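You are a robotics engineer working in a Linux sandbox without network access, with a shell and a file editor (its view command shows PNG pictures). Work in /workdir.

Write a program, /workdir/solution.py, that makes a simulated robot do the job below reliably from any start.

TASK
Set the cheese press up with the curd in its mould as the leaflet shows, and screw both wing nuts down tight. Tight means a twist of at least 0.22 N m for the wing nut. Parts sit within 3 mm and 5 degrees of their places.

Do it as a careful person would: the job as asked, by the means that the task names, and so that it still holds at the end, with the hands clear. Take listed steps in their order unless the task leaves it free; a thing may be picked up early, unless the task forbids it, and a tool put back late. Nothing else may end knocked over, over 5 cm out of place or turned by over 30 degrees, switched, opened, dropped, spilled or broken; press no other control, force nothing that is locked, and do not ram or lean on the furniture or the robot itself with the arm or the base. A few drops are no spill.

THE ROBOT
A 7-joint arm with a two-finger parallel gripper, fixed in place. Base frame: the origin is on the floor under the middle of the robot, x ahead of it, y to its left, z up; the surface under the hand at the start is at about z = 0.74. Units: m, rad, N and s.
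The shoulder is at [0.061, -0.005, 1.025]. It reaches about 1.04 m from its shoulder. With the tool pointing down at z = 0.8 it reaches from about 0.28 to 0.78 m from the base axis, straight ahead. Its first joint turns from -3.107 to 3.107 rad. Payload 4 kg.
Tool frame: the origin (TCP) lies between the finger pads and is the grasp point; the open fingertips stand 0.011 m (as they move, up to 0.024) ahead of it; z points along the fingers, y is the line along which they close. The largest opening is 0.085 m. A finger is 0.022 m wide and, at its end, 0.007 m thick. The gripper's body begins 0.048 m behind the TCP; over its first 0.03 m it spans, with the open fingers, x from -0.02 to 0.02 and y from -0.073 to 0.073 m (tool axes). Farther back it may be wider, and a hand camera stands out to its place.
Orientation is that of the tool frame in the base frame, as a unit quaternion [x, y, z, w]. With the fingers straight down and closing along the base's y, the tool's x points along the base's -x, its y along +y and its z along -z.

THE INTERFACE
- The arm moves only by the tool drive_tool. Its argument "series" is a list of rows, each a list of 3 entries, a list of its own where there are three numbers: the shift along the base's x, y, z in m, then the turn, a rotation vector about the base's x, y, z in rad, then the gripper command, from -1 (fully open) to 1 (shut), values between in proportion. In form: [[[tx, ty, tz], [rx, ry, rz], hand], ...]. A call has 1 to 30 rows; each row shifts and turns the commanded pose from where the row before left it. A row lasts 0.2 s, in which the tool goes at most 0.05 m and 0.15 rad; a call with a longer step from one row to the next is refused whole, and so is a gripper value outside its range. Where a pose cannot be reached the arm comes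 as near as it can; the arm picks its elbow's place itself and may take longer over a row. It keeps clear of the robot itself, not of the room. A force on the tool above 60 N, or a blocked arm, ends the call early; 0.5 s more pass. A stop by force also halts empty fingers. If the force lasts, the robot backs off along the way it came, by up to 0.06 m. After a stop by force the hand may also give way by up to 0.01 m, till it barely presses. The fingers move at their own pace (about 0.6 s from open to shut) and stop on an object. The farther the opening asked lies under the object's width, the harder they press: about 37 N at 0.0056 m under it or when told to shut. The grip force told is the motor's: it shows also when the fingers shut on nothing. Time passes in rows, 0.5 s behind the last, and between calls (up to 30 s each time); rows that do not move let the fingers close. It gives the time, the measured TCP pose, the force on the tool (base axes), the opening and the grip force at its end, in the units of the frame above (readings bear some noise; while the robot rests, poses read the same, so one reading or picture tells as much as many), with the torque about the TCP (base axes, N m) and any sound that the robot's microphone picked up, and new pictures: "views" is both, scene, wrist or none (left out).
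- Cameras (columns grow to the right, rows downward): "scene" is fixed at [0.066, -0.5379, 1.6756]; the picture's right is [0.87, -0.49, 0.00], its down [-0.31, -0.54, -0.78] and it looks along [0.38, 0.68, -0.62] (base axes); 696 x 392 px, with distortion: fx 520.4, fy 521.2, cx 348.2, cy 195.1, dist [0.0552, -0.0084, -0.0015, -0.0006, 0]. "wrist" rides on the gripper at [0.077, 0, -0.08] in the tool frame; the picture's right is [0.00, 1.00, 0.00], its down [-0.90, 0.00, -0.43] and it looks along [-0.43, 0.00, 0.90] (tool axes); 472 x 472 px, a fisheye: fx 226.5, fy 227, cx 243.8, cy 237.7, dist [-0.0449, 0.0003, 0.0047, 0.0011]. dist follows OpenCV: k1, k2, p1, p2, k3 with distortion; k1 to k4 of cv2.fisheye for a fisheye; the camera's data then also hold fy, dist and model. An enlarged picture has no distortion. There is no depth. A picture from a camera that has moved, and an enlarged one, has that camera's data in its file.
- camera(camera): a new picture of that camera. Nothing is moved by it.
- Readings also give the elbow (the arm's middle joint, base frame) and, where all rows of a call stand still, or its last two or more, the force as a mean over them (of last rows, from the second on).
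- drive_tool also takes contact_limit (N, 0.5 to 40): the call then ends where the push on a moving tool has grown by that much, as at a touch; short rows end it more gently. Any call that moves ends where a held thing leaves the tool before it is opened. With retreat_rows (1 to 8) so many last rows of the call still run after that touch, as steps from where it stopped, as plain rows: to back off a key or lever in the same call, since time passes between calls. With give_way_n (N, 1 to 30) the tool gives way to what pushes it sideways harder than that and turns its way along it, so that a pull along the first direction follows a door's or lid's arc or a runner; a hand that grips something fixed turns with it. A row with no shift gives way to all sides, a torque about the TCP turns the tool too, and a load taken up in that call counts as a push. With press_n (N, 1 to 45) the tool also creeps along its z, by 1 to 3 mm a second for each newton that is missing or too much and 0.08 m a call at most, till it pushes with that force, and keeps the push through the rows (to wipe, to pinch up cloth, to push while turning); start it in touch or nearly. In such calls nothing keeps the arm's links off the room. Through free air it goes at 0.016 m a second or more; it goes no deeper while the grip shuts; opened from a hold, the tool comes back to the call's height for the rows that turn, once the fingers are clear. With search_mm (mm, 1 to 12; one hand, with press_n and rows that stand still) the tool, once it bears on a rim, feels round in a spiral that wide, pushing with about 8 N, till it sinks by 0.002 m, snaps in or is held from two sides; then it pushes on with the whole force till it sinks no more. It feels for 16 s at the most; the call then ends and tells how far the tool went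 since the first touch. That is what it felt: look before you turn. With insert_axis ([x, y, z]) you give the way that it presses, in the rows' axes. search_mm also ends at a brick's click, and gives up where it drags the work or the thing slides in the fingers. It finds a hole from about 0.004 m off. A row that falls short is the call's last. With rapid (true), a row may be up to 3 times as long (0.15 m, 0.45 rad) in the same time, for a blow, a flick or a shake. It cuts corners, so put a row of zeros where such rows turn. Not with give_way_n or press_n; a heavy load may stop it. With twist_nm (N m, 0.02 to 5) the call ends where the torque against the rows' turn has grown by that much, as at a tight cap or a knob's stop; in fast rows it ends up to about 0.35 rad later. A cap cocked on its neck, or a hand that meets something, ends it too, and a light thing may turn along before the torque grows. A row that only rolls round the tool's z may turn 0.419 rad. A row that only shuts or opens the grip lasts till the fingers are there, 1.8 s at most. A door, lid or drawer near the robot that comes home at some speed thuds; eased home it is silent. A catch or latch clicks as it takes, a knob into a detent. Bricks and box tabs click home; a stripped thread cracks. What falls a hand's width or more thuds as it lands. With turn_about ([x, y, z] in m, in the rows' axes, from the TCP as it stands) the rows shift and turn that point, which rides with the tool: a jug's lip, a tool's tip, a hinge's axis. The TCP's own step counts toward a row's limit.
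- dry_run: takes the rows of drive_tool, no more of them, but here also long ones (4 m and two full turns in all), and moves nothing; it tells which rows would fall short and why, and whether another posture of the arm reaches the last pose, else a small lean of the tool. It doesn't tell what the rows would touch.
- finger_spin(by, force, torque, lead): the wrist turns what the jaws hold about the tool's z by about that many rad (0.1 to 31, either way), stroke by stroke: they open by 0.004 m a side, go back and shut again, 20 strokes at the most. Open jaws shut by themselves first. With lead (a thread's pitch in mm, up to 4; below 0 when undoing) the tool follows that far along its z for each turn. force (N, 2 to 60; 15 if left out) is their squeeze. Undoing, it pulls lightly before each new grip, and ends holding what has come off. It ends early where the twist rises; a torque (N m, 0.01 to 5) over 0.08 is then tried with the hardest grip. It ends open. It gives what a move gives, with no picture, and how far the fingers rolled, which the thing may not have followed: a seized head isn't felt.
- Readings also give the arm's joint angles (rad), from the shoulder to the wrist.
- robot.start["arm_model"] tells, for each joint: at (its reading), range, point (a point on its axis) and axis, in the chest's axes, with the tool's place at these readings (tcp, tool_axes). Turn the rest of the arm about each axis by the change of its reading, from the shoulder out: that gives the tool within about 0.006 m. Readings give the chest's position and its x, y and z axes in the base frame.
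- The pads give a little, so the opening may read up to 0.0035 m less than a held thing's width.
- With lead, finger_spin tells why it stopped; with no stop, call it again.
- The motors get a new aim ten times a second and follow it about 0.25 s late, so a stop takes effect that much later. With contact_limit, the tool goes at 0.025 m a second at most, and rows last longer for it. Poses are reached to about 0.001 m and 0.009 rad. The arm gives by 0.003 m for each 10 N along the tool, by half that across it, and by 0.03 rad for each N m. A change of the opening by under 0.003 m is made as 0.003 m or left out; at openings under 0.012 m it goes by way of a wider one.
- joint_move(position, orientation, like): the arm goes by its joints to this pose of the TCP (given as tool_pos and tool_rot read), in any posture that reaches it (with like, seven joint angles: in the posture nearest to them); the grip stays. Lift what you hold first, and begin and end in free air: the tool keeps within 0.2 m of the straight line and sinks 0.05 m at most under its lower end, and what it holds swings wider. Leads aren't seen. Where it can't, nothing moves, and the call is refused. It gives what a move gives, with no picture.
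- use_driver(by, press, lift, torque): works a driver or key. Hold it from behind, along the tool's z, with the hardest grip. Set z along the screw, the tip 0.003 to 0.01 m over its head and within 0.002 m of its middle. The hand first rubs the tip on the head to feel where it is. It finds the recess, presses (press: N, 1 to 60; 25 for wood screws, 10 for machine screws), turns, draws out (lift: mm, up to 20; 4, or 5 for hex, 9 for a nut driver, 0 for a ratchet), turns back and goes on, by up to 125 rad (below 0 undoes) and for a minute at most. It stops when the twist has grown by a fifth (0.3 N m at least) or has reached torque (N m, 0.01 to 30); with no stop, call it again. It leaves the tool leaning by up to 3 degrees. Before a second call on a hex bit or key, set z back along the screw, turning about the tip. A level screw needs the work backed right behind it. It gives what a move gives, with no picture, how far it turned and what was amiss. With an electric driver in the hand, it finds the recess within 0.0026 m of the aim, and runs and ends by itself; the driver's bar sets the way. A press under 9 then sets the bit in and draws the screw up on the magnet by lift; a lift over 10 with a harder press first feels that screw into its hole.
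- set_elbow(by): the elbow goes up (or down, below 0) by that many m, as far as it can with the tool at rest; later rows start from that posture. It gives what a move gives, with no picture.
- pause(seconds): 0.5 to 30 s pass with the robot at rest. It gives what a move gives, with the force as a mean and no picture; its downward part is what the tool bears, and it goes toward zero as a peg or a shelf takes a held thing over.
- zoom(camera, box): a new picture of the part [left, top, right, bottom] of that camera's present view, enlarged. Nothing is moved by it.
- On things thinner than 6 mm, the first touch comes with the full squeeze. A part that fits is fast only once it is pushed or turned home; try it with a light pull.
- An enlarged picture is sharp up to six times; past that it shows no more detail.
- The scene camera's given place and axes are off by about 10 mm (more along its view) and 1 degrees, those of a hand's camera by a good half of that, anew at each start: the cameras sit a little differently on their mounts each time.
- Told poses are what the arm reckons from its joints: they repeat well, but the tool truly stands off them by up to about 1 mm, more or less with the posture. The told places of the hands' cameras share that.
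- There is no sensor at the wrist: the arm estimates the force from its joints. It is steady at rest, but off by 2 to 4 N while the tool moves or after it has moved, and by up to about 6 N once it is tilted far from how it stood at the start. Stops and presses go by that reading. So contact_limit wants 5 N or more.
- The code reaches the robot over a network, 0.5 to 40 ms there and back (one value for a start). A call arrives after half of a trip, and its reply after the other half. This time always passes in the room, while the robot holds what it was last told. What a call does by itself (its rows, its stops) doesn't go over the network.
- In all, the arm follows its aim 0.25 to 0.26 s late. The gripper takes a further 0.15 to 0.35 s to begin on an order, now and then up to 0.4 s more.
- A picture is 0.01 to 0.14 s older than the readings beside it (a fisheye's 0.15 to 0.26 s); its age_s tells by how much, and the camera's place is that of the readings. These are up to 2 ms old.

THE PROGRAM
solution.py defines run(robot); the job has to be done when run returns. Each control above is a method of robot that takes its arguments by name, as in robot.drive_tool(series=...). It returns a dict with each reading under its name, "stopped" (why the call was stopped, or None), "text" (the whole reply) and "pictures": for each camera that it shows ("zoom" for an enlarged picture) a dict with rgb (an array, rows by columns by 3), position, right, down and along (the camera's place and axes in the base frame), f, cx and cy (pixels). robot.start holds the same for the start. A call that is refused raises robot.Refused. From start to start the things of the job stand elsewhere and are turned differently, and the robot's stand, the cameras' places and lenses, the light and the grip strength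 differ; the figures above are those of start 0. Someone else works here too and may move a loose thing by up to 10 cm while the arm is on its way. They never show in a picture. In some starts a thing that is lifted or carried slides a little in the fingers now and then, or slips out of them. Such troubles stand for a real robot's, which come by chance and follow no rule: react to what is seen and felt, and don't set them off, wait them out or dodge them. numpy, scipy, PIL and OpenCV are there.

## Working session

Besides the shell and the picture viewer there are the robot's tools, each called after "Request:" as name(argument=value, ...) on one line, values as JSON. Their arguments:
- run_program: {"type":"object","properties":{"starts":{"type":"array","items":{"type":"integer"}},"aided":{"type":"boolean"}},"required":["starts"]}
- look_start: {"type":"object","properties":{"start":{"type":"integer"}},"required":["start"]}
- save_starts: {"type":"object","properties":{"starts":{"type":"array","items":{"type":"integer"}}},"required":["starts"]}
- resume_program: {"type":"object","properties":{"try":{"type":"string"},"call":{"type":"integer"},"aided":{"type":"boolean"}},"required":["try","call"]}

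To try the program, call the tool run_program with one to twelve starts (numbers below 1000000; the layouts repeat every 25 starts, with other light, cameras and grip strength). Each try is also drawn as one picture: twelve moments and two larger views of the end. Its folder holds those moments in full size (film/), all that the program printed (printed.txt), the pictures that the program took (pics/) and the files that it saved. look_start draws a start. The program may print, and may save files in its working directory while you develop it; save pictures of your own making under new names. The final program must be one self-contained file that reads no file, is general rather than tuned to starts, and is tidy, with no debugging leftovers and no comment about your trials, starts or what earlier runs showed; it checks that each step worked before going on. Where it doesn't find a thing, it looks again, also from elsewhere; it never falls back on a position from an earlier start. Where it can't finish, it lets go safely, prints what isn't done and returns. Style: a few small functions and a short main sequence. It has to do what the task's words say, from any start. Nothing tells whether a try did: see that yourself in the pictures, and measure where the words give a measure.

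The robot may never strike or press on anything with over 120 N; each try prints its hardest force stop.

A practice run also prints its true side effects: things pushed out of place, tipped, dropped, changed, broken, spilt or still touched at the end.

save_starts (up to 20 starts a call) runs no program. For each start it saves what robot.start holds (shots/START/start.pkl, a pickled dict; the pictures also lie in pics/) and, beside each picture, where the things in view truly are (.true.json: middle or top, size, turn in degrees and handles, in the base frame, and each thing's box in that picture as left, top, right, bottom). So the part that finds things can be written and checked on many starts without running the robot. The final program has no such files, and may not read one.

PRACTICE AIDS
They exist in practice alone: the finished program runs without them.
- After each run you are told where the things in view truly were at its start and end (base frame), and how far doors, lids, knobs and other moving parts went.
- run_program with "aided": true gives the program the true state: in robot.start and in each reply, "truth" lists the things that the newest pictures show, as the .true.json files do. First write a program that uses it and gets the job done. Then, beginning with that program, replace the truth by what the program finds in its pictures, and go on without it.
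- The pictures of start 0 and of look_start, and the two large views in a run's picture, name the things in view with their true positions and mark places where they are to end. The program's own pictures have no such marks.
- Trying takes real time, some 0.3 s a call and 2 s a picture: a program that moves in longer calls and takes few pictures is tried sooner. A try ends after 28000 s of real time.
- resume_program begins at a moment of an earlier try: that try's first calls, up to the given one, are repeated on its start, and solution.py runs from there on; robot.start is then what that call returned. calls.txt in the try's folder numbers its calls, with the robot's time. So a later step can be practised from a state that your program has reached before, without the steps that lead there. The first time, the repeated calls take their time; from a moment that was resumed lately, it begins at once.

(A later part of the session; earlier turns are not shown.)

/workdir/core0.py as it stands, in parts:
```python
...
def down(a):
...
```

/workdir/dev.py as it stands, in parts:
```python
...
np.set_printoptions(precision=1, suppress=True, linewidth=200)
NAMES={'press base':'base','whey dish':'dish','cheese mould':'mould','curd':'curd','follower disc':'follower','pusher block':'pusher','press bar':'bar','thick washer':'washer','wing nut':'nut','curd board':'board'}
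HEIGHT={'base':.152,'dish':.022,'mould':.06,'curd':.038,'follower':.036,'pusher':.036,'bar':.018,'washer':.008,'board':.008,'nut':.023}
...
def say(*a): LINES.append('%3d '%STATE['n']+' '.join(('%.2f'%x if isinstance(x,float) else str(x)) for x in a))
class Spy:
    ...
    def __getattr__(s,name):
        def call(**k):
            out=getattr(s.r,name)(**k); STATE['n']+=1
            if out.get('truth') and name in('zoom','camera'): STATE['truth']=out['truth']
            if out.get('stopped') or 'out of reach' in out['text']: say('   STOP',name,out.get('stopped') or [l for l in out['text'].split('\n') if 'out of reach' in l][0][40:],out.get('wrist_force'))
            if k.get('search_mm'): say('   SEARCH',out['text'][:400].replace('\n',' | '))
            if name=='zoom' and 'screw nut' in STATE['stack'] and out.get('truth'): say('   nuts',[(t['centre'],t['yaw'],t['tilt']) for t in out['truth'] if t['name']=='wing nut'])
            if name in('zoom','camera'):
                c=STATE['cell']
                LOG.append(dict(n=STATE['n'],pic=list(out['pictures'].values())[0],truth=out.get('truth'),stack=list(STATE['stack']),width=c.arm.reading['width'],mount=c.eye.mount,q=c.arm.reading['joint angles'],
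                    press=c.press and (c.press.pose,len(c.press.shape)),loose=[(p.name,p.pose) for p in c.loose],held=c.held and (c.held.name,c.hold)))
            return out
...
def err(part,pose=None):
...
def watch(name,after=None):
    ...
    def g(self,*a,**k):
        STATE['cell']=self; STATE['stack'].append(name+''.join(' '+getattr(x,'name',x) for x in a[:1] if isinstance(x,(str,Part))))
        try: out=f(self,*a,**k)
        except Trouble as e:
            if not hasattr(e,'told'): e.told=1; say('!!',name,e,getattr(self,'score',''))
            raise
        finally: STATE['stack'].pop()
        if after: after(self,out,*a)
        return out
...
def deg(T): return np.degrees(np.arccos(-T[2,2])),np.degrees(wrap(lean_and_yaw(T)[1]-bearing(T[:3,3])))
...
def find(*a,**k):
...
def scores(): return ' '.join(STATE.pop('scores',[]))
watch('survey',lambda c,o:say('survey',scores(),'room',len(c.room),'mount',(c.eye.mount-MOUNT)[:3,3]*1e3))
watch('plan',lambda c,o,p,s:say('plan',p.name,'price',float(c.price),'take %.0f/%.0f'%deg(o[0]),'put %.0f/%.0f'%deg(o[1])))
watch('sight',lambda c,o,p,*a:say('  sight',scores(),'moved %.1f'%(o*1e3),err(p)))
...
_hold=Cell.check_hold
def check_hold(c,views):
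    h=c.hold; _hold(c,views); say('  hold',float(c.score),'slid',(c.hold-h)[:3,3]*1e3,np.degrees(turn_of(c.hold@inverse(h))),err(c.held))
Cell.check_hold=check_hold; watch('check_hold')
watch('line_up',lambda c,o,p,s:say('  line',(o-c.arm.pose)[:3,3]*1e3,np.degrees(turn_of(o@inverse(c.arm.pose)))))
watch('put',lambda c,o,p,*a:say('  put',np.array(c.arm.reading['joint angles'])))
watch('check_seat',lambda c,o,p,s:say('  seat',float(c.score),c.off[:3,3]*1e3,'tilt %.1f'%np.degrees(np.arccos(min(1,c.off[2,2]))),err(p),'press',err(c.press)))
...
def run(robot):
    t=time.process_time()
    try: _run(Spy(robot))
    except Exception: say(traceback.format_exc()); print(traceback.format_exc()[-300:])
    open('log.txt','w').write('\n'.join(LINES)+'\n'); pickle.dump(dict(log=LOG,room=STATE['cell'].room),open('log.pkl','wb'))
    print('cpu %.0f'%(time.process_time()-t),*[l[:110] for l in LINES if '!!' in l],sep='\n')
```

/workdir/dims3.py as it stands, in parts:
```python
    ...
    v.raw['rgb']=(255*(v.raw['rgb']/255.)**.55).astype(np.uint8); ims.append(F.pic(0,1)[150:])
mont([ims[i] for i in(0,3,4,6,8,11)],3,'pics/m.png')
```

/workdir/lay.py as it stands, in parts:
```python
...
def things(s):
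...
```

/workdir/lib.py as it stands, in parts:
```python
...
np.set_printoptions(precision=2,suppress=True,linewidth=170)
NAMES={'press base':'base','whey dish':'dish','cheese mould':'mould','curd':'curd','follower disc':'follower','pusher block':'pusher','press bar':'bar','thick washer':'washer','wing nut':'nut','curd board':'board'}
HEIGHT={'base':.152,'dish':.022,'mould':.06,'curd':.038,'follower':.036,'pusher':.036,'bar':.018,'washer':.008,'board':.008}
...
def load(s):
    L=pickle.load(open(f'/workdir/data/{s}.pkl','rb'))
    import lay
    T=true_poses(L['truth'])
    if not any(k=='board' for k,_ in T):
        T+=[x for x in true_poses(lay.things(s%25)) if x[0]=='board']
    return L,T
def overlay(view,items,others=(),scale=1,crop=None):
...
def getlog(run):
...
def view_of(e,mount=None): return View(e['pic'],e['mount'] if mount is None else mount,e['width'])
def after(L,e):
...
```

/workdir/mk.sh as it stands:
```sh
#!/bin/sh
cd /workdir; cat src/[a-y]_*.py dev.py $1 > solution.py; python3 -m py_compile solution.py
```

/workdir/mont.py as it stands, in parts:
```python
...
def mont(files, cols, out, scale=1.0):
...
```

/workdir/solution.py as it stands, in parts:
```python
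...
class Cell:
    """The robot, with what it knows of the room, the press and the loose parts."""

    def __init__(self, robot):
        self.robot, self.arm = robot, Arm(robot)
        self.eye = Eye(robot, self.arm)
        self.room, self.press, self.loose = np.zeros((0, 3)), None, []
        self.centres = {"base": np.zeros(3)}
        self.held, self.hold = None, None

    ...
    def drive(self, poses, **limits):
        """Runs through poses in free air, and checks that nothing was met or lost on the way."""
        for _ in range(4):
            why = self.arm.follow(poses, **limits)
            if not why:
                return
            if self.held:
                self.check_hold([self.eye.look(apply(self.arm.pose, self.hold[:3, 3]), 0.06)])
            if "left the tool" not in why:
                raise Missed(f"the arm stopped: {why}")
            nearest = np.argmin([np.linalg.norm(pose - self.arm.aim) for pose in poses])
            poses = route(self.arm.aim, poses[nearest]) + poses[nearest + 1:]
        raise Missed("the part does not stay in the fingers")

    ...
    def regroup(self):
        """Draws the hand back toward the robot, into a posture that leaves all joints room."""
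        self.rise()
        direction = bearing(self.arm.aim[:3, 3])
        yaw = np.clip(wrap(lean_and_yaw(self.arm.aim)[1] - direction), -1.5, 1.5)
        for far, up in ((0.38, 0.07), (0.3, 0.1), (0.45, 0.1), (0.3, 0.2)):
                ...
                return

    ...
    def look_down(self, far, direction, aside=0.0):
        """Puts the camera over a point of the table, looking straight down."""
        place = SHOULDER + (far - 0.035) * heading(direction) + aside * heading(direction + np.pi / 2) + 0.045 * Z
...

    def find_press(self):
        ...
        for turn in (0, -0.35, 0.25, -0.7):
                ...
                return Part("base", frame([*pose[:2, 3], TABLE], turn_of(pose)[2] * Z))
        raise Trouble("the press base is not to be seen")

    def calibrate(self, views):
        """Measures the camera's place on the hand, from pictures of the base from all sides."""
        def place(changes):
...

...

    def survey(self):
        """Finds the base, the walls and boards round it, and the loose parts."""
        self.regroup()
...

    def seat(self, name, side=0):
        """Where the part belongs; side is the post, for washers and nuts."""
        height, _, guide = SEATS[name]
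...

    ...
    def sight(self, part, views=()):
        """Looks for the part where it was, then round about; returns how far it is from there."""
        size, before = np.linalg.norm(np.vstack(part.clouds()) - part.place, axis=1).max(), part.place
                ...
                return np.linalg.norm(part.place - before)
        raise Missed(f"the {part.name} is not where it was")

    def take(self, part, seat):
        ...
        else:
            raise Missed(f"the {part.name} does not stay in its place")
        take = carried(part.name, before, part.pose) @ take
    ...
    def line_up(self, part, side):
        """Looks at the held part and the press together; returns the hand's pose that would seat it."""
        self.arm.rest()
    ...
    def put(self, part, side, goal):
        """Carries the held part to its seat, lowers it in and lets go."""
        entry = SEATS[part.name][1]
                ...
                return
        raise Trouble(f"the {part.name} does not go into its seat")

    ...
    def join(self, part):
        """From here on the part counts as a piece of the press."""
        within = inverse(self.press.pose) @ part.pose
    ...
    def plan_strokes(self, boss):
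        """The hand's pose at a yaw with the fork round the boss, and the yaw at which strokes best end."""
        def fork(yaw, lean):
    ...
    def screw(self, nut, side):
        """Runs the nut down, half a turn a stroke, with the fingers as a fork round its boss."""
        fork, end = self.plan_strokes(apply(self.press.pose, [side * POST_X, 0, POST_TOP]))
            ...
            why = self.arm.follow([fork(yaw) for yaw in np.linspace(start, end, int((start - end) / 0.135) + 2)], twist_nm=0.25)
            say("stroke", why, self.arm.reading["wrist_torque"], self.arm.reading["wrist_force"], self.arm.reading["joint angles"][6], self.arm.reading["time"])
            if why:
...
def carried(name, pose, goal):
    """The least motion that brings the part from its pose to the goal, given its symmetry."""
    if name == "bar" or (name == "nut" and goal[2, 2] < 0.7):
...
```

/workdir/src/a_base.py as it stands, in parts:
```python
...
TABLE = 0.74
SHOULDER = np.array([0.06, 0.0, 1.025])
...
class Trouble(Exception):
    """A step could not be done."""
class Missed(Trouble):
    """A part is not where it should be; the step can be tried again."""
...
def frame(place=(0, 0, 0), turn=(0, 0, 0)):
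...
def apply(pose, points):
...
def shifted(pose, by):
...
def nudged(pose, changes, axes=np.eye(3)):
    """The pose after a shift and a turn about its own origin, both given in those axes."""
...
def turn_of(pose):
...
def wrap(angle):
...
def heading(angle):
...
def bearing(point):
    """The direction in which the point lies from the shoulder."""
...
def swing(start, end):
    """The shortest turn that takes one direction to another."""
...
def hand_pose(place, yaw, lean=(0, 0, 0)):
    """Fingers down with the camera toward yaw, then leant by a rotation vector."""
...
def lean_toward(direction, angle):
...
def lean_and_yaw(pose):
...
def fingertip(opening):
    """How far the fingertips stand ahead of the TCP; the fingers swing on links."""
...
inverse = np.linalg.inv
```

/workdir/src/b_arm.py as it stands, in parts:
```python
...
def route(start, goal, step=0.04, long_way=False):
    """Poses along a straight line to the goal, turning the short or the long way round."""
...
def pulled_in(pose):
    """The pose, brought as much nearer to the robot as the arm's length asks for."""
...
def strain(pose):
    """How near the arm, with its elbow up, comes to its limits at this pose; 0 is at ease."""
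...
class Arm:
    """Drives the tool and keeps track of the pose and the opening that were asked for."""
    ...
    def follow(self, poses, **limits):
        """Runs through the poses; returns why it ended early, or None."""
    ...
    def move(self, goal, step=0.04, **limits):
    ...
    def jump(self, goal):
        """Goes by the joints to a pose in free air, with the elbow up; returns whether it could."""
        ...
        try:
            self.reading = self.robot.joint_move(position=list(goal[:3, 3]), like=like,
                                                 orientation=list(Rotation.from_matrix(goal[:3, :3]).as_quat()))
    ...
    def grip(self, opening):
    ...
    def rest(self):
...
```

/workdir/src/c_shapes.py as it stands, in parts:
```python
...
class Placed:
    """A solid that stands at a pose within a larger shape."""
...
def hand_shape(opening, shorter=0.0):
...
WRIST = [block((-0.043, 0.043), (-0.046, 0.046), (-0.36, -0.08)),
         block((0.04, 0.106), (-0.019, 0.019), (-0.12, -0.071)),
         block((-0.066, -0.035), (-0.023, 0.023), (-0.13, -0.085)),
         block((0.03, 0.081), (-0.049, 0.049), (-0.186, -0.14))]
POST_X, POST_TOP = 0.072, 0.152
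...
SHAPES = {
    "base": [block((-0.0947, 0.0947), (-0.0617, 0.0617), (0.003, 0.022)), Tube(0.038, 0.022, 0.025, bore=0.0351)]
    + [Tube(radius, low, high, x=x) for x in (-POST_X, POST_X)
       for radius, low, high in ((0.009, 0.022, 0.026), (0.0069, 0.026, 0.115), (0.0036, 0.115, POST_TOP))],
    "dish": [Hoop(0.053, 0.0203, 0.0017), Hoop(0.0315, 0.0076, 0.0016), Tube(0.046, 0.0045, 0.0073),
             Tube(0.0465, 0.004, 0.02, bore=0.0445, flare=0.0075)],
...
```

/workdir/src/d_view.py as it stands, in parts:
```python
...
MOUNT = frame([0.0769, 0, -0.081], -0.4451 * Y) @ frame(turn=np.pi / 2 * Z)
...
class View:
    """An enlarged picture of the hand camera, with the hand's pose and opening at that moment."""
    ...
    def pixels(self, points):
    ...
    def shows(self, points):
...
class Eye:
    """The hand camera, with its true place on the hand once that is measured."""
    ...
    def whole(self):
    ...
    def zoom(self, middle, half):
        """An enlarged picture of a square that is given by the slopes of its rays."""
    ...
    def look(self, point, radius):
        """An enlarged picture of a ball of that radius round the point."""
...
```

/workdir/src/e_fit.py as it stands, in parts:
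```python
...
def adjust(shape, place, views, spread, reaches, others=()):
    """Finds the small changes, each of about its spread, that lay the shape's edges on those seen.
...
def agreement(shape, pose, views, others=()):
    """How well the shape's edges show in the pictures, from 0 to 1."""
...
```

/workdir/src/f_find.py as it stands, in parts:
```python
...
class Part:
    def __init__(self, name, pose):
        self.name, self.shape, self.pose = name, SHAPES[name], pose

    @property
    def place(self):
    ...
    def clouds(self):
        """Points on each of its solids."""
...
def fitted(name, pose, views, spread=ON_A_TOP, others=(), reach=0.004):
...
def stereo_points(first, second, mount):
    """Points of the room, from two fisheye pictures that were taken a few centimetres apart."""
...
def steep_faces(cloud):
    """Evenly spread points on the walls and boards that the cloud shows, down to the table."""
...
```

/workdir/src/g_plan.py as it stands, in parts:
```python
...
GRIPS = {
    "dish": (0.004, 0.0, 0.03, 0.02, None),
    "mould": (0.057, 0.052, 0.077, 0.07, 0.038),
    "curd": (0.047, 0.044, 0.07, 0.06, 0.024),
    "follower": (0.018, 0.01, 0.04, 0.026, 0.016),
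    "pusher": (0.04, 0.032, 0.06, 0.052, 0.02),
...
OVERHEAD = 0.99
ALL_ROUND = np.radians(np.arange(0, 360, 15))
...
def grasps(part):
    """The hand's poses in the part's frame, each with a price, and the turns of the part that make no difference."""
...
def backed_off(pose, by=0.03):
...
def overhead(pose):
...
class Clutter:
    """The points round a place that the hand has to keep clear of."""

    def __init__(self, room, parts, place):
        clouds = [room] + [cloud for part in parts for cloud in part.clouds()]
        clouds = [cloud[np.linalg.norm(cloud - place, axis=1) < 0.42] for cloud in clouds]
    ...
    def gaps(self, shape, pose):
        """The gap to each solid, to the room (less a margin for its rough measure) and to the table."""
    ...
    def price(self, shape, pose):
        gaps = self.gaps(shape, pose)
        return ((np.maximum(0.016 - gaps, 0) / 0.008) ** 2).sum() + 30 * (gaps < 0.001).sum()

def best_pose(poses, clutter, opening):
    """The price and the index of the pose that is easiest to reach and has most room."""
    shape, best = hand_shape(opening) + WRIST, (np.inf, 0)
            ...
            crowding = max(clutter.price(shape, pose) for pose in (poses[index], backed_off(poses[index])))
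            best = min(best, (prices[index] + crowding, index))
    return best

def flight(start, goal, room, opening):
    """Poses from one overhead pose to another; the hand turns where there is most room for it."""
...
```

```bash
cd /workdir; cat > src/h_cell.py <<'EOF'


# ---------------------------------------------------------------- the work

# For each part: how high it sits over the table, how far above that it first meets the press, and the part
# that centres it.
SEATS = {
    "dish": (0.022, 0.003, "base"),
    "mould": (0.029, 0.004, "dish"),
    "curd": (0.029, 0.06, "mould"),
    "follower": (0.067, 0.022, "mould"),
    "pusher": (0.079, 0.024, "follower"),
    "bar": (0.115, 0.037, "base"),
    "washer": (0.133, 0.019, "base"),
    "nut": (0.148, 0.004, "base"),
}
KIT = ["dish", "mould", "curd", "bar", "follower", "washer", "washer", "nut", "nut", "pusher", "board"]
STATIONS = ((0.43, 0.3), (0.62, 0.25), (0.62, -0.27), (0.43, -0.33))
IN_THE_HAND = np.array([0.003, 0.001, 0.003, 0.03, 0.08, 0.03])
SURE = 0.3
FORK, PLAY = 0.022, 0.65


def carried(name, pose, goal):
    """The least motion that brings the part from its pose to the goal, given its symmetry."""
    if name in ("bar", "base") or (name == "nut" and goal[2, 2] < 0.7):
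        moves = [goal @ frame(turn=spin * Z) @ inverse(pose) for spin in (0, np.pi)]
        return max(moves, key=lambda move: np.trace(move[:3, :3]))
    return frame(goal[:3, 3], swing(pose[:3, 2], goal[:3, 2])) @ frame(-pose[:3, 3])


class Cell:
    """The robot, with what it knows of the room, the press and the loose parts."""

    def __init__(self, robot):
        self.robot, self.arm = robot, Arm(robot)
        self.eye = Eye(robot, self.arm)
        self.room, self.press, self.loose = np.zeros((0, 3)), None, []
        self.centres, self.barred = {"base": np.zeros(3)}, []
        self.held, self.hold, self.taken_at = None, None, None

    def others(self, part):
        return [other for other in [self.press] + self.loose if other is not part]

    def clutter(self, part, place):
        return Clutter(self.room, self.others(part), place, self.barred)

    # ------------------------------------------------------------ getting about

    def drive(self, poses, **limits):
        """Runs through poses in free air, and checks that nothing was met or lost on the way."""
        for _ in range(4):
            why = self.arm.follow(poses, **limits)
            if not why:
                return
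            if "left the tool" not in why:
                self.barred.append(poses[-1])
                raise Missed(f"the arm stopped: {why}")
            if self.held:
                self.check_hold()
            nearest = np.argmin([np.linalg.norm(pose - self.arm.aim) for pose in poses])
            poses = route(self.arm.aim, poses[nearest]) + poses[nearest + 1:]
        raise Missed("the part does not stay in the fingers")

    def rise(self):
        if self.arm.aim[2, 3] < OVERHEAD - 0.003:
            top = shifted(self.arm.aim, (OVERHEAD - self.arm.aim[2, 3]) * Z)
            self.drive([pulled_in(pose) for pose in route(self.arm.aim, top, 0.03)])

    def regroup(self):
        """Draws the hand back toward the robot, into a posture that leaves all joints room."""
        direction = bearing(self.arm.aim[:3, 3])
        yaw = np.clip(wrap(lean_and_yaw(self.arm.aim)[1] - direction), -1.5, 1.5)
        for far, up in ((0.38, 0.07), (0.3, 0.1), (0.45, 0.1), (0.3, 0.2)):
            if self.arm.jump(hand_pose(SHOULDER + far * heading(direction) + up * Z, direction + yaw)):
                return

    def fly(self, goal):
        self.rise()
        for _ in range(2):
            try:
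                return self.drive(flight(self.arm.aim, overhead(goal), self.room, self.arm.opening))
            except Missed as miss:
                if "out of reach" not in str(miss):
                    raise
                self.regroup()
        raise Missed("a pose is out of reach")

    def lower(self, goal):
        self.drive([pulled_in(pose) for pose in route(self.arm.aim, goal, 0.01)[:-1]] + [goal], contact_limit=10)

    def look_down(self, far, direction):
        """Puts the camera over a point of the table, looking straight down."""
        self.fly(hand_pose(SHOULDER + (far - 0.035) * heading(direction) + 0.045 * Z, direction, lean_toward(direction, 0.445)))

    # ------------------------------------------------------------ looking round

    def find_press(self):
        scene = self.robot.start["pictures"]["scene"]
        ahead = bearing(scene["position"] + scene["along"] * (TABLE - scene["position"][2]) / scene["along"][2])
        for turn in (0, -0.35, 0.25, -0.7):
            self.look_down(0.52, ahead + turn)
            view = self.eye.zoom(np.array([0, -0.3]), 0.75)
            score, pose = find("base", [view], SHOULDER + 0.62 * heading(ahead + turn), 0.3)
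            if score > 0.4:
                return Part("base", frame([*pose[:2, 3], TABLE], turn_of(pose)[2] * Z))
        raise Trouble("the press base is not to be seen")

    def calibrate(self, views):
        """Measures the camera's place on the hand, from pictures of the base from all sides."""
        def place(changes):
            self.eye.mount = nudged(MOUNT, changes[3:])
            for view in views:
                view.camera = view.tool @ self.eye.mount
            return nudged(self.press.pose, np.r_[changes[:2], 0, 0, 0, changes[2]])

        spread = [0.01, 0.01, 0.05] + [0.006] * 3 + [0.012] * 3
        self.press.pose = adjust(self.press.shape, place, views, spread, (0.012, 0.007, 0.004, 0.002, 0.001, 0.0006))

    def overview(self, far, turn):
        self.look_down(far, bearing(self.press.place) + turn)
        return self.eye.zoom(np.array([0, -0.2]), 0.58)

    def survey(self):
        """Finds the base, the walls and boards round it, and the loose parts."""
        self.regroup()
        self.press = self.find_press()
        ahead, views, pairs = bearing(self.press.place), [], []
        for far, turn in STATIONS:
            views.append(self.overview(far, turn))
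            if far > 0.5:
                first = self.eye.whole()
                self.arm.move(shifted(self.arm.aim, -0.035 * np.sign(turn) * heading(ahead + turn + np.pi / 2)))
                pairs.append((first, self.eye.whole()))
        close = []
        for roll in (-1.7, 0, 1.5, 2.5):
            self.fly(backed_off(hand_pose(self.press.place + 0.02 * Z, ahead + roll, lean_toward(ahead, 0.3)), 0.245))
            close.append(self.eye.look(self.press.place + 0.05 * Z, 0.115))
        self.calibrate(views + close)
        cloud = np.vstack([stereo_points(*pair, self.eye.mount) for pair in pairs])
        near = np.linalg.norm(cloud - self.press.place, axis=1) < 0.7
        self.room = steep_faces(cloud[near & (cloud[:, 2] > TABLE + 0.03)])
        for name in KIT:
            score, pose = find(name, views, self.press.place, 0.42, self.others(None))
            if score > 0.2:
                self.loose.append(Part(name, pose))

    def choose(self, name, seat):
        """The loose part of that name that lies nearest to the seat; if none is known, it is looked for."""
        known = [part for part in self.loose if part.name == name]
        if known:
            return min(known, key=lambda part: np.linalg.norm(part.place - seat[:3, 3]))
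        views = [self.overview(far, turn) for far, turn in STATIONS]
        score, pose = find(name, views, self.press.place, 0.48, self.others(None))
        if score < 0.15:
            raise Missed(f"no {name} is to be seen")
        self.loose.append(Part(name, pose))
        return self.loose[-1]

    def sight(self, part):
        """Looks for the part where it was, then round about; returns how far it is from there."""
        before = part.place
        for reach in (0.015, 0.13):
            view = self.eye.look(part.place + 0.01 * Z, part.size + reach)
            score, pose = find(part.name, [view], part.place, reach, self.others(part))
            if score > SURE:
                part.pose = pose
                return np.linalg.norm(part.place - before)
        self.loose.remove(part)
        raise Missed(f"the {part.name} is not where it was")

    # ------------------------------------------------------------ taking a part

    def seat(self, name, side=0):
        """Where the part belongs; side is the post, for washers and nuts."""
        height, _, guide = SEATS[name]
        return self.press.pose @ frame(self.centres[guide] * [1, 1, 0] + [side * POST_X, 0, height])

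    def plan_put(self, part, grasp, seat):
        """The price and the hand's pose to let the part go in its seat."""
        seat = shifted(seat, 0.038 * (part.name == "curd") * Z)
        puts = [seat @ frame(turn=spin * Z) @ grasp for spin in ([0, np.pi] if part.name == "bar" else ALL_ROUND)]
        return best_pose(puts, self.clutter(part, seat[:3, 3]), GRIPS[part.name][3])

    def plan_take(self, part, seat):
        """The hand's pose to take the part so that it can also be put in its seat."""
        (choices, spins), clutter, best = grasps(part), self.clutter(part, part.place), (np.inf, None)
        for price, grasp in choices:
            if price < best[0]:
                takes = [part.pose @ frame(turn=spin * Z) @ grasp for spin in spins]
                take_price, take = best_pose(takes, clutter, GRIPS[part.name][2])
                best = min(best, (price + take_price + self.plan_put(part, grasp, seat)[0], take), key=lambda choice: choice[0])
        self.price = best[0]
        return best[1]

    def take(self, part, seat):
        self.arm.grip(GRIPS[part.name][2])
        for _ in range(4):
            self.fly(self.plan_take(part, seat))
            if self.sight(part) > 0.015:
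                continue
            take = self.plan_take(part, seat)
            self.fly(backed_off(take))
            self.lower(shifted(backed_off(take), 0.03 * Z))
            before = part.pose
            if self.sight(part) < 0.006:
                break
        else:
            raise Missed(f"the {part.name} does not stay in its place")
        take = carried(part.name, before, part.pose) @ take
        self.lower(backed_off(take, 0.02))
        self.arm.move(take, 0.003, contact_limit=7)
        self.arm.grip(GRIPS[part.name][1])
        self.held, self.hold, self.taken_at = part, inverse(self.arm.pose) @ part.pose, self.arm.pose
        self.check_hold()

    def check_hold(self, views=None):
        """Measures how the part sits in the fingers, and notices if it is gone."""
        part = self.held
        views = views or [self.eye.look(apply(self.arm.pose, self.hold[:3, 3]), min(part.size + 0.02, 0.07))]
        tool = views[0].tool
        if self.arm.reading["width"] < GRIPS[part.name][1] + 0.001:
            self.held = None
            part.pose = shifted(self.taken_at @ self.hold, (tool - self.taken_at)[:3, 3] * [1, 1, 0])
            raise Missed(f"the {part.name} has left the fingers")
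        pose = adjust(part.shape, lambda changes: tool @ nudged(self.hold, changes), views, IN_THE_HAND,
                      (0.003, 0.0018, 0.001, 0.0006), [self.press])
        self.score = agreement(part.shape, pose, views, [self.press])
        if self.score < SURE:
            self.set_down()
            raise Missed(f"the {part.name} does not sit well in the fingers")
        part.pose, self.hold = pose, inverse(tool) @ pose

    def let_go(self, name):
        self.held = None
        self.arm.grip(GRIPS[name][3])
        self.arm.move(backed_off(self.arm.aim, 0.035), 0.01)

    def set_down(self):
        """Puts what the fingers hold back where it came from."""
        part, self.held = self.held, None
        part.pose = self.taken_at @ self.hold
        if np.linalg.norm(self.arm.aim - self.taken_at) > 0.02:
            self.fly(self.taken_at)
            self.arm.follow([pulled_in(pose) for pose in route(self.arm.aim, self.taken_at, 0.005)], contact_limit=5)
        self.let_go(part.name)

    # ------------------------------------------------------------ seating a part

    def line_up(self, part, side):
        """Looks at the held part and the press together; returns the hand's pose that would seat it."""
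        self.arm.rest()
        pose = self.arm.pose @ self.hold
        spots = [(-POST_X, 0, 0), (POST_X, 0, 0)] if part.name == "bar" else [(0, 0, 0)]
        views = [self.eye.look(apply(pose, spot), 0.04 if part.name == "bar" else part.size + 0.025) for spot in spots]
        self.check_hold(views)
        press = adjust(self.press.shape, lambda changes: nudged(self.press.pose, changes), views,
                       [0.002, 0.002, 0.0005, 0.001, 0.001, 0.005], (0.002, 0.001, 0.0006), [part])
        self.press_score = agreement(self.press.shape, press, views, [part])
        return carried(part.name, part.pose, press @ inverse(self.press.pose) @ self.seat(part.name, side)) @ views[0].tool

    def put(self, part, side):
        """Carries the held part to its seat, lowers it in and lets go."""
        entry = SEATS[part.name][1]
        self.fly(self.plan_put(part, inverse(self.hold), self.seat(part.name, side))[1])
        goal = self.line_up(part, side)
        for attempt in range(4):
            self.lower(shifted(goal, (entry + 0.008) * Z))
            goal = self.line_up(part, side)
            self.arm.move(shifted(goal, (entry + 0.004) * Z), 0.003)
            clutter, low = Clutter(self.room, [self.press], goal[:3, 3]), shifted(goal, 0.0003 * Z)
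            while clutter.gaps(hand_shape(self.arm.reading["width"]), low)[1:].min() < 0.001:
                low = shifted(low, 0.001 * Z)
            self.arm.move(low, 0.002, contact_limit=6)
            if self.arm.pose[2, 3] > low[2, 3] + 0.002 and attempt and part.name != "curd":
                self.arm.follow([self.arm.aim] * 2, press_n=6, search_mm=3, insert_axis=[0, 0, -1])
                self.arm.aim = self.arm.pose
            if self.arm.pose[2, 3] < low[2, 3] + 0.002:
                return self.let_go(part.name)
        self.barred.append(goal)
        raise Missed(f"the {part.name} does not go into its seat")

    def check_seat(self, part, side):
        """Looks from two heights whether the part sits where it belongs."""
        seat = self.seat(part.name, side)
        views = [self.eye.look(seat[:3, 3] + 0.015 * Z, part.size + 0.02)]
        self.rise()
        views.append(self.eye.look(self.press.place + 0.06 * Z, 0.11))
        part.pose = carried(part.name, part.pose, seat) @ part.pose
        self.press.pose = adjust(self.press.shape, lambda changes: nudged(self.press.pose, changes), views,
                                 [0.002, 0.002, 1e-5, 1e-5, 1e-5, 0.02], (0.003, 0.0018, 0.001, 0.0006), [part])
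        part.pose = fitted(part.name, part.pose, views, [0.002, 0.002, 0.002, 0.03, 0.03, 0.1], [self.press], 0.002)
        self.score = agreement(part.shape, part.pose, views, [self.press])
        self.off = inverse(self.seat(part.name, side)) @ part.pose

    def join(self, part):
        """From here on the part counts as a piece of the press."""
        within = inverse(self.press.pose) @ part.pose
        self.centres[part.name] = within[:3, 3]
        self.loose.remove(part)
        upright = carried(part.name, within, frame(np.r_[within[:2, 3], SEATS[part.name][0]])) @ within
        self.press.shape = self.press.shape + [Placed(solid, upright) for solid in part.shape]

    # ------------------------------------------------------------ screwing

    def plan_strokes(self, boss):
        """The hand's pose at a yaw with the fork round the boss, and the yaw at which strokes best end."""
        def fork(yaw, lean):
            return hand_pose(boss, yaw, lean_toward(bearing(boss), lean)) @ frame((0.007 - fingertip(FORK)) * Z)

        clutter, shape, best = Clutter(self.room, [], boss), hand_shape(0.06) + WRIST, (np.inf, 0, 0)
        for lean in np.radians([0, 3, 6, 9, 12, 15, -4, -8]):
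            prices = np.array([strain(fork(yaw, lean)) + clutter.price(shape, fork(yaw, lean)) for yaw in ALL_ROUND])
            for end, yaw in enumerate(ALL_ROUND):
                swept = np.roll(prices, -end)[ALL_ROUND < np.pi + PLAY + 0.2]
                best = min(best, (swept.max() + swept.mean() + 100 * lean ** 2, lean, yaw))
        self.price = best
        return lambda yaw: fork(yaw, best[1]), best[2]

    def screw(self, nut, side):
        """Runs the nut down, half a turn a stroke, with the fingers as a fork round its boss."""
        fork, end = self.plan_strokes(apply(self.press.pose, [side * POST_X, 0, POST_TOP]))
        start = end + PLAY + (np.arctan2(nut.pose[1, 0], nut.pose[0, 0]) - end - PLAY) % np.pi
        self.arm.grip(0.06)
        self.fly(fork(start))
        self.lower(fork(start))
        for _ in range(18):
            self.eye.look(nut.place, 0.035)
            self.arm.grip(FORK)
            why = self.arm.follow([fork(yaw) for yaw in np.linspace(start, end, int((start - end) / 0.135) + 2)], twist_nm=0.25)
            say("stroke", why, self.arm.reading["wrist_torque"], self.arm.reading["wrist_force"], self.arm.reading["joint angles"][6], self.arm.reading["time"])
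            if why:
                for _ in range(3):
                    self.arm.rest()
                    say("rest", self.arm.reading["wrist_torque"], self.arm.reading["wrist_force"], self.arm.reading["joint angles"][6])
                self.eye.look(nut.place, 0.035)
                yaw = end + (lean_and_yaw(self.arm.pose)[1] - end + 0.1) % (2 * np.pi) - 0.1
                why = self.arm.follow([fork(yaw - step) for step in np.arange(0, 0.6, 0.025)], twist_nm=0.3)
                say("again", why, self.arm.reading["wrist_torque"], self.arm.reading["joint angles"][6])
                self.eye.look(nut.place, 0.035)
                break
            self.arm.grip(0.06)
            start = end + PLAY + np.pi
            self.drive([fork(yaw) for yaw in np.linspace(end, start, 29)])
        self.arm.grip(0.06)
        self.rise()
        self.eye.look(nut.place, 0.035)

    def install(self, name, side=0):
        """Brings one part to its place, trying again after a mishap."""
        for _ in range(6):
            try:
                if not self.held:
                    self.take(self.choose(name, self.seat(name, side)), self.seat(name, side))
                part = self.held
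                self.put(part, side)
                self.check_seat(part, side)
                if name == "nut":
                    self.screw(part, side)
                return self.join(part)
            except Missed as miss:
                print(f"{miss}; trying again")
        raise Trouble(f"the {name} could not be put in its place")


def run(robot):
    cell = Cell(robot)
    cell.survey()
    for name in ("dish", "mould", "curd", "follower", "pusher", "bar"):
        cell.install(name)
    for name in ("washer", "nut"):
        for side in (-1, 1):
            cell.install(name, side)
EOF
python3 - <<'EOF'
s=open('/workdir/src/g_plan.py').read()
s=s.replace("def __init__(self, room, parts, place):\n","def __init__(self, room, parts, place, barred=()):\n        self.barred = barred\n")
s=s.replace('''    """The points round a place that the hand has to keep clear of."""''','''    """The points round a place that the hand has to keep clear of, and the poses at which it has failed."""''')
s=s.replace('''        return ((np.maximum(0.016 - gaps, 0) / 0.008) ** 2).sum() + 30 * (gaps < 0.001).sum()''','''        failures = sum(np.linalg.norm(pose - failed) < 0.4 for failed in self.barred)
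        return ((np.maximum(0.016 - gaps, 0) / 0.008) ** 2).sum() + 30 * (gaps < 0.001).sum() + 5 * failures''')
s=s.replace('"""The price and the index of the pose that is easiest to reach and has most room."""','"""The pose that is easiest to reach and has most room, after its price."""')
s=s.replace('''            best = min(best, (prices[index] + crowding, index))
    return best''','''            best = min(best, (prices[index] + crowding, index))
    return best[0], poses[best[1]]''')
open('/workdir/src/g_plan.py','w').write(s)
s=open('/workdir/src/f_find.py').read()
s=s.replace('''        self.name, self.shape, self.pose = name, SHAPES[name], pose
''','''        self.name, self.shape, self.pose = name, SHAPES[name], pose
        self.size = np.linalg.norm(np.vstack(self.clouds()) - self.place, axis=1).max()
''')
open('/workdir/src/f_find.py','w').write(s)
s=open('/workdir/dev.py').read()
s=s.replace("watch('plan',lambda c,o,p,s:say('plan',p.name,'price',float(c.price),'take %.0f/%.0f'%deg(o[0]),'put %.0f/%.0f'%deg(o[1])))","watch('plan_take',lambda c,o,p,s:say('  plan',p.name,'price',float(c.price),'take %.0f/%.0f'%deg(o)))\nwatch('choose',lambda c,o,*a:say('choose',o.name,scores(),err(o))); watch('set_down',lambda c,o:say('set down'))")
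s=s.replace("def check_hold(c,views):","def check_hold(c,views=None):")
s=s.replace("say('  line',","say('  line',float(c.press_score),")
s=s.replace("say('  put',np.array","say('  put %.0f/%.0f'%deg(c.arm.aim),np.array")
s=s.replace("e.told=1; say('!!',name,e,getattr(self,'score',''))","e.told=1; say('!!',name,e,getattr(self,'score',''),scores(),[(t['centre'],t['tilt']) for t in STATE['truth'] if NAMES.get(t['name'],'?') in str(e)])")
s=s.replace("    except Exception: say(traceback.format_exc()); print(traceback.format_exc()[-300:])","    except Trouble as e: print('GAVE UP',e)\n    except Exception: say(traceback.format_exc()); print(traceback.format_exc()[-300:])")
s=s.replace("    print('cpu %.0f'%(time.process_time()-t),*[l[:110] for l in LINES if '!!' in l],sep='\\n')","    print('cpu %.0f'%(time.process_time()-t))")
open('/workdir/dev.py','w').write(s)
EOF
./mk.sh
```

```text
(no output)
```

Request:
run_program(starts=[53], aided=true)

```text
start 53: the program ran to its end; ended at 373 s after 205 calls; force stops 1, the hardest at 60 N; side effects: cheese press leaflet is still touched; picture: runs/022_start53/film.png
truly, at the start (base frame, m): press base middle [0.538, 0.272, 0.816], turned -95.0 degrees; whey dish middle [0.723, 0.544, 0.751], turned 171.0 degrees; cheese mould middle [0.527, 0.546, 0.77], turned 35.0 degrees; curd middle [0.408, 0.247, 0.759], turned -4.0 degrees; follower disc middle [0.602, 0.125, 0.758], turned -12.0 degrees; pusher block middle [0.498, 0.098, 0.758], turned -154.0 degrees; press bar middle [0.347, 0.247, 0.749], turned 92.0 degrees; thick washer middle [0.654, 0.195, 0.744], turned -173.0 degrees; thick washer middle [0.446, 0.023, 0.744], turned 180.0 degrees; wing nut middle [0.414, 0.16, 0.748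], turned -100.0 degrees; wing nut middle [0.542, 0.03, 0.748], turned -133.0 degrees; tea towel middle [0.519, -0.157, 0.76], its own corners [[0.36, -0.169, 0.741], [0.51, -0.219, 0.741], [0.615, -0.072, 0.741], [0.563, -0.111, 0.768]], 20% lying open; blue mailer left inner wall middle [0.459, -0.353, 0.741], turned to -0.0 degrees (shut 90.0, open 0.0); blue mailer left wall top middle [0.459, -0.388, 0.741], turned to -0.0 degrees (shut 90.0, open 0.0); fudge box middle [0.635, -0.345, 0.75], turned -2.0 degrees
truly, at the end (base frame, m): press base middle [0.538, 0.272, 0.816], turned -95.0 degrees; whey dish middle [0.537, 0.272, 0.773], turned 105.0 degrees; cheese mould middle [0.538, 0.272, 0.799], turned 149.0 degrees; curd middle [0.537, 0.271, 0.788], turned 113.0 degrees; follower disc middle [0.602, 0.125, 0.758], turned -12.0 degrees; pusher block middle [0.498, 0.098, 0.758], turned -154.0 degrees; press bar middle [0.347, 0.247, 0.749], turned 92.0 degrees; thick washer middle [0.654, 0.195, 0.744], turned -173.0 degrees; thick washer middle [0.446, 0.023, 0.744], turned 180.0 degrees; wing nut middle [0.414, 0.16, 0.748], turned -100.0 degrees; wing nut middle [0.542, 0.03, 0.748], turned -133.0 degrees; cheese press leaflet middle [0.814, 0.239, 0.882], turned -89.0 degrees
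truly, parts that move: blue mailer left inner wall turns from 90 (shut) to 0 (open) degrees: -0 at the start, -0 to -0 on the way, -0 at the end; blue mailer left wall top turns from 90 (shut) to 0 (open) degrees: -0 at the start, -0 to -0 on the way, -0 at the end
the curd has left the fingers; trying again
the curd does not stay in its place; trying again
the curd has left the fingers; trying again
the curd is not where it was; trying again
the curd is not where it was; trying again
the arm stopped: stopped in row 18: the force on the tool passed its limit at 60 N (the readings are from after the stop); the commanded pose is now the measured one; trying again
GAVE UP the curd could not be put in its place
cpu 43
```

```bash
cd /workdir; cut -c1-170 runs/022*/log.txt
```

```text
  1 regroup [-0.1  0.2  0.1  1.5 -0.   1.5 -1.5]
 39 survey base 0.65 dish 0.81 mould 0.86 curd 0.91 bar 0.85 follower 0.82 washer 0.91 washer 0.89 nut 0.54 nut 0.38 pusher 0.81 board 0.94 room 4109 mount [-2.5 -1.3 11.
 39 choose dish  err [-3.  -2.6  0.1] tilt 0/0
 40   plan dish price 2.02 take 26/80
 43   sight dish 0.71 moved 1.3 err [-2.  -1.8 -0. ] tilt 0/0
 43   plan dish price 2.02 take 26/80
 47   sight dish 0.69 moved 1.2 err [-2.8 -1.7 -0.8] tilt 0/0
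 52   hold 0.68 slid [-0.6 -0.4  0.3] [-0.4 -0.2 -0. ] err [-1.3 -2.4 -1.1] tilt 0/0
 52   took w 4.3 g 20.2 [ 0.5  1.3 -0.7  0.9  1.   0.8  0.9]
 57   hold 0.81 slid [-0.3  0.   1.1] [0.4 0.  0. ] err [-0.9 -0.8 -0.2] tilt 0/0
 57   line 0.70 [  -0.9   -1.2 -195.6] [-0.1 -0.1  0.1]
 61   hold 0.84 slid [-0.7  0.7  1.4] [ 0.  -0.1 -0. ] err [-0.4 -2.5 -1.7] tilt 0/1
 61   line 0.72 [ -2.    0.7 -10.3] [ 0.1  0.  -0.1]
 65   put 26/18 [ 0.7  0.8 -0.4  1.6  0.9  1.  -0.6]
 70   seat 0.85 [ 0.2 -0.4 -0.8] tilt 0.4 err [-0.8 -2.2 -0.8] tilt 0/0 press err [-1.2 -1.4 -0. ] tilt 0/0
 70 choose mould  err [-0.8 -1.6 -0.3] tilt 0/0
 71   plan mould price 1.23 take 10/-127
 75   sight mould 0.87 moved 0.6 err [-0.8 -1.4  0.2] tilt 0/0
 75   plan mould price 1.21 take 10/-124
 79   sight mould 0.82 moved 0.9 err [-0.  -1.3 -0.1] tilt 0/0
 84   hold 0.74 slid [ 0.2 -0.5  2.6] [-0.1  1.   0. ] err [-0.7 -0.5 -2.6] tilt 1/0
 84   took w 57.2 g 17.6 [ 0.7  1.2 -0.2  0.7 -0.   1.2 -2.1]
 89   hold 0.69 slid [ 0.9 -0.1  2.9] [-0.1 -1.6  0. ] err [-0.2  0.1  1.1] tilt 2/1
 89   line 0.76 [  -2.2   -0.5 -157.4] [ 1.3 -1.2  0. ]
 93   hold 0.76 slid [0.1 0.2 2.7] [0.1 1.1 0. ] err [-1.5 -1.  -1.9] tilt 1/1
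 93   line 0.69 [  0.6   1.2 -10.7] [-0.8  0.9 -0.1]
 97   put 10/10 [ 0.3  0.9 -0.6  1.1  0.4  1.4 -0.1]
102   seat 0.92 [-0.2  0.1 -0.3] tilt 0.4 err [-1.2 -0.5 -0.3] tilt 0/0 press err [-1.8 -0.5 -0. ] tilt 0/0
102 choose curd  err [-0.8 -1.3 -0.9] tilt 1/0
103   plan curd price 5.07 take 9/-63
106   sight curd 0.92 moved 5.8 err [-3.6 -1.6 -3.7] tilt 7/0
106   plan curd price 5.07 take 1/-34
110   sight curd 0.91 moved 5.0 err [-1.2 -1.3 -1.5] tilt 0/0
115 !! check_hold the curd has left the fingers 0.92  [([0.408, 0.247, 0.759], 0)]
115 choose curd  err [-1.1 -1.2 -1.5] tilt 0/0
116   plan curd price 5.10 take 8/-54
120   sight curd 0.95 moved 6.6 err [-4.3 -1.9 -4.2] tilt 9/0
120   plan curd price 5.07 take 2/-36
124   sight curd 0.91 moved 6.3 err [-1.4 -0.9 -1.6] tilt 1/0
124   plan curd price 5.09 take 8/-55
128   sight curd 0.95 moved 6.3 err [-4.5 -1.7 -4.2] tilt 8/0
128   plan curd price 5.07 take 2/-35
132   sight curd 0.91 moved 6.5 err [-1.3 -1.1 -1.1] tilt 1/0
132   plan curd price 5.08 take 8/-55
136   sight curd 0.95 moved 6.4 err [-4.4 -1.9 -4. ] tilt 9/0
136   plan curd price 5.07 take 2/-35
140   sight curd 0.93 moved 6.5 err [-1.1 -0.8 -1.5] tilt 0/0
140   plan curd price 5.09 take 8/-55
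144   sight curd 0.95 moved 6.6 err [-4.3 -1.8 -4.6] tilt 8/0
144   plan curd price 5.07 take 2/-35
148   sight curd 0.90 moved 6.5 err [-1.2 -1.  -1.5] tilt 1/0
148 !! take the curd does not stay in its place 0.92  [([0.408, 0.247, 0.759], 0)]
148 choose curd  err [-1.2 -1.  -1.5] tilt 1/0
149   plan curd price 5.09 take 8/-55
153   sight curd 0.93 moved 6.1 err [-4.2 -1.8 -4.3] tilt 8/0
153   plan curd price 5.07 take 1/-34
157   sight curd 0.90 moved 5.9 err [-1.5 -0.8 -1.3] tilt 0/0
162   hold 0.82 slid [-2.8 -0.7  2.6] [-0.2 -1.5 -0. ] err [-3.2 -1.2 -4.1] tilt 2/0
162   took w 45.1 g 2.0 [ 0.5  0.6 -0.2  2.   0.5  0.4 -1.1]
167 !! check_hold the curd has left the fingers 0.82  [([0.537, 0.274, 0.958], 0)]
167 choose curd  err [  -0.2   -3.1 -203.3] tilt 2/0
168   plan curd price 95.73 take 38/-34
173 !! sight the curd is not where it was 0.82 curd 0.00 curd 0.01 [([0.537, 0.271, 0.788], 0)]
185 choose curd curd 0.38 err [ 365.9 -235.2  -29.3] tilt 13/0
186   plan curd price 102.76 take 28/13
191 !! sight the curd is not where it was 0.82 curd 0.00 curd 0.04 [([0.537, 0.271, 0.788], 0)]
203 choose curd curd 0.46 err [ 388.5 -238.7  -25.7] tilt 8/0
204   plan curd price 81.13 take 35/31
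205    STOP drive_tool stopped in row 18: the force on the tool passed its limit at 60 N (the readings are from after the stop); the commanded pose is now the measured on
205 !! take the arm stopped: stopped in row 18: the force on the tool passed its limit at 60 N (the readings are from after the stop); the commanded pose is now the measu
205 !! install the curd could not be put in its place 0.82  [([0.537, 0.271, 0.788], 0)]
```

```bash
cd /workdir; cat > t14.py <<'EOF'
from lib import *
L=getlog('022'); ims=[]
for n in (106,110,162):
    e=[x for x in L if x['n']==n][0]; nx=after(L,e); v=view_of(e); v.raw['rgb']=(255*(v.raw['rgb']/255.)**.7).astype(np.uint8)
    P=v.tool@nx['held'][1] if e['held'] else [p for k,p in nx['loose'] if k=='curd'][0]
    ims.append(overlay(v,[(SHAPES['curd'],P)],scale=1))
import lay
k=0
for s in range(25,38):
    D=pickle.load(open(f'data/{s}.pkl','rb')); t=[t for t in D['truth'] if t['name']=='curd'][0]; b=[x for x in lay.things(s%25) if x['name']=='curd board']
    print(s,t['centre'],t['tilt'],t['size'],b and (b[0]['centre'],round(np.linalg.norm(np.subtract(b[0]['centre'],t['centre'])[:2]),3)))
    if t['tilt']>5 and k<3:
        k+=1; vs=[View(p,MOUNT,.085) for p in D['survey']+D['base']]
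        v=min(vs,key=lambda v:np.linalg.norm(v.pixels(np.array([t['centre']]))-236)+1e3*(not v.shows(np.array([t['centre']]))[0])); u=v.pixels(np.array([t['centre']]))[0]
        ims.append(cv2.resize(cv2.getRectSubPix(v.raw['rgb'][...,::-1].copy(),(160,160),tuple(map(float,u))),(472,472),interpolation=cv2.INTER_CUBIC))
mont(ims,3,'pics/m.png')
EOF
python3 t14.py
```

```text
25 [0.53, 0.576, 0.759] 0 [0.049, 0.049, 0.038] ([0.433, 0.5, 0.744], np.float64(0.123))
26 [0.67, 0.656, 0.759] 0 [0.049, 0.049, 0.038] []
27 [0.367, 0.524, 0.764] 15 [0.049, 0.049, 0.038] ([0.397, 0.476, 0.744], np.float64(0.057))
28 [0.408, 0.247, 0.759] 0 [0.049, 0.049, 0.038] ([0.383, 0.45, 0.744], np.float64(0.205))
29 [0.474, 0.595, 0.759] 0 [0.049, 0.049, 0.038] []
30 [0.402, 0.345, 0.759] 0 [0.049, 0.049, 0.038] ([0.383, 0.6, 0.744], np.float64(0.256))
31 [0.348, 0.541, 0.767] 0 [0.049, 0.049, 0.038] ([0.383, 0.55, 0.744], np.float64(0.036))
32 [0.439, 0.459, 0.764] 14 [0.049, 0.049, 0.038] ([0.383, 0.45, 0.744], np.float64(0.057))
33 [0.469, 0.589, 0.767] 0 [0.049, 0.049, 0.038] []
34 [0.468, -0.545, 0.759] 0 [0.049, 0.049, 0.038] ([0.5, -0.433, 0.744], np.float64(0.116))
35 [0.338, 0.495, 0.763] 11 [0.049, 0.049, 0.038] []
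36 [0.396, 0.44, 0.765] 18 [0.049, 0.049, 0.038] []
37 [0.335, 0.585, 0.763] 13 [0.049, 0.049, 0.038] []
```

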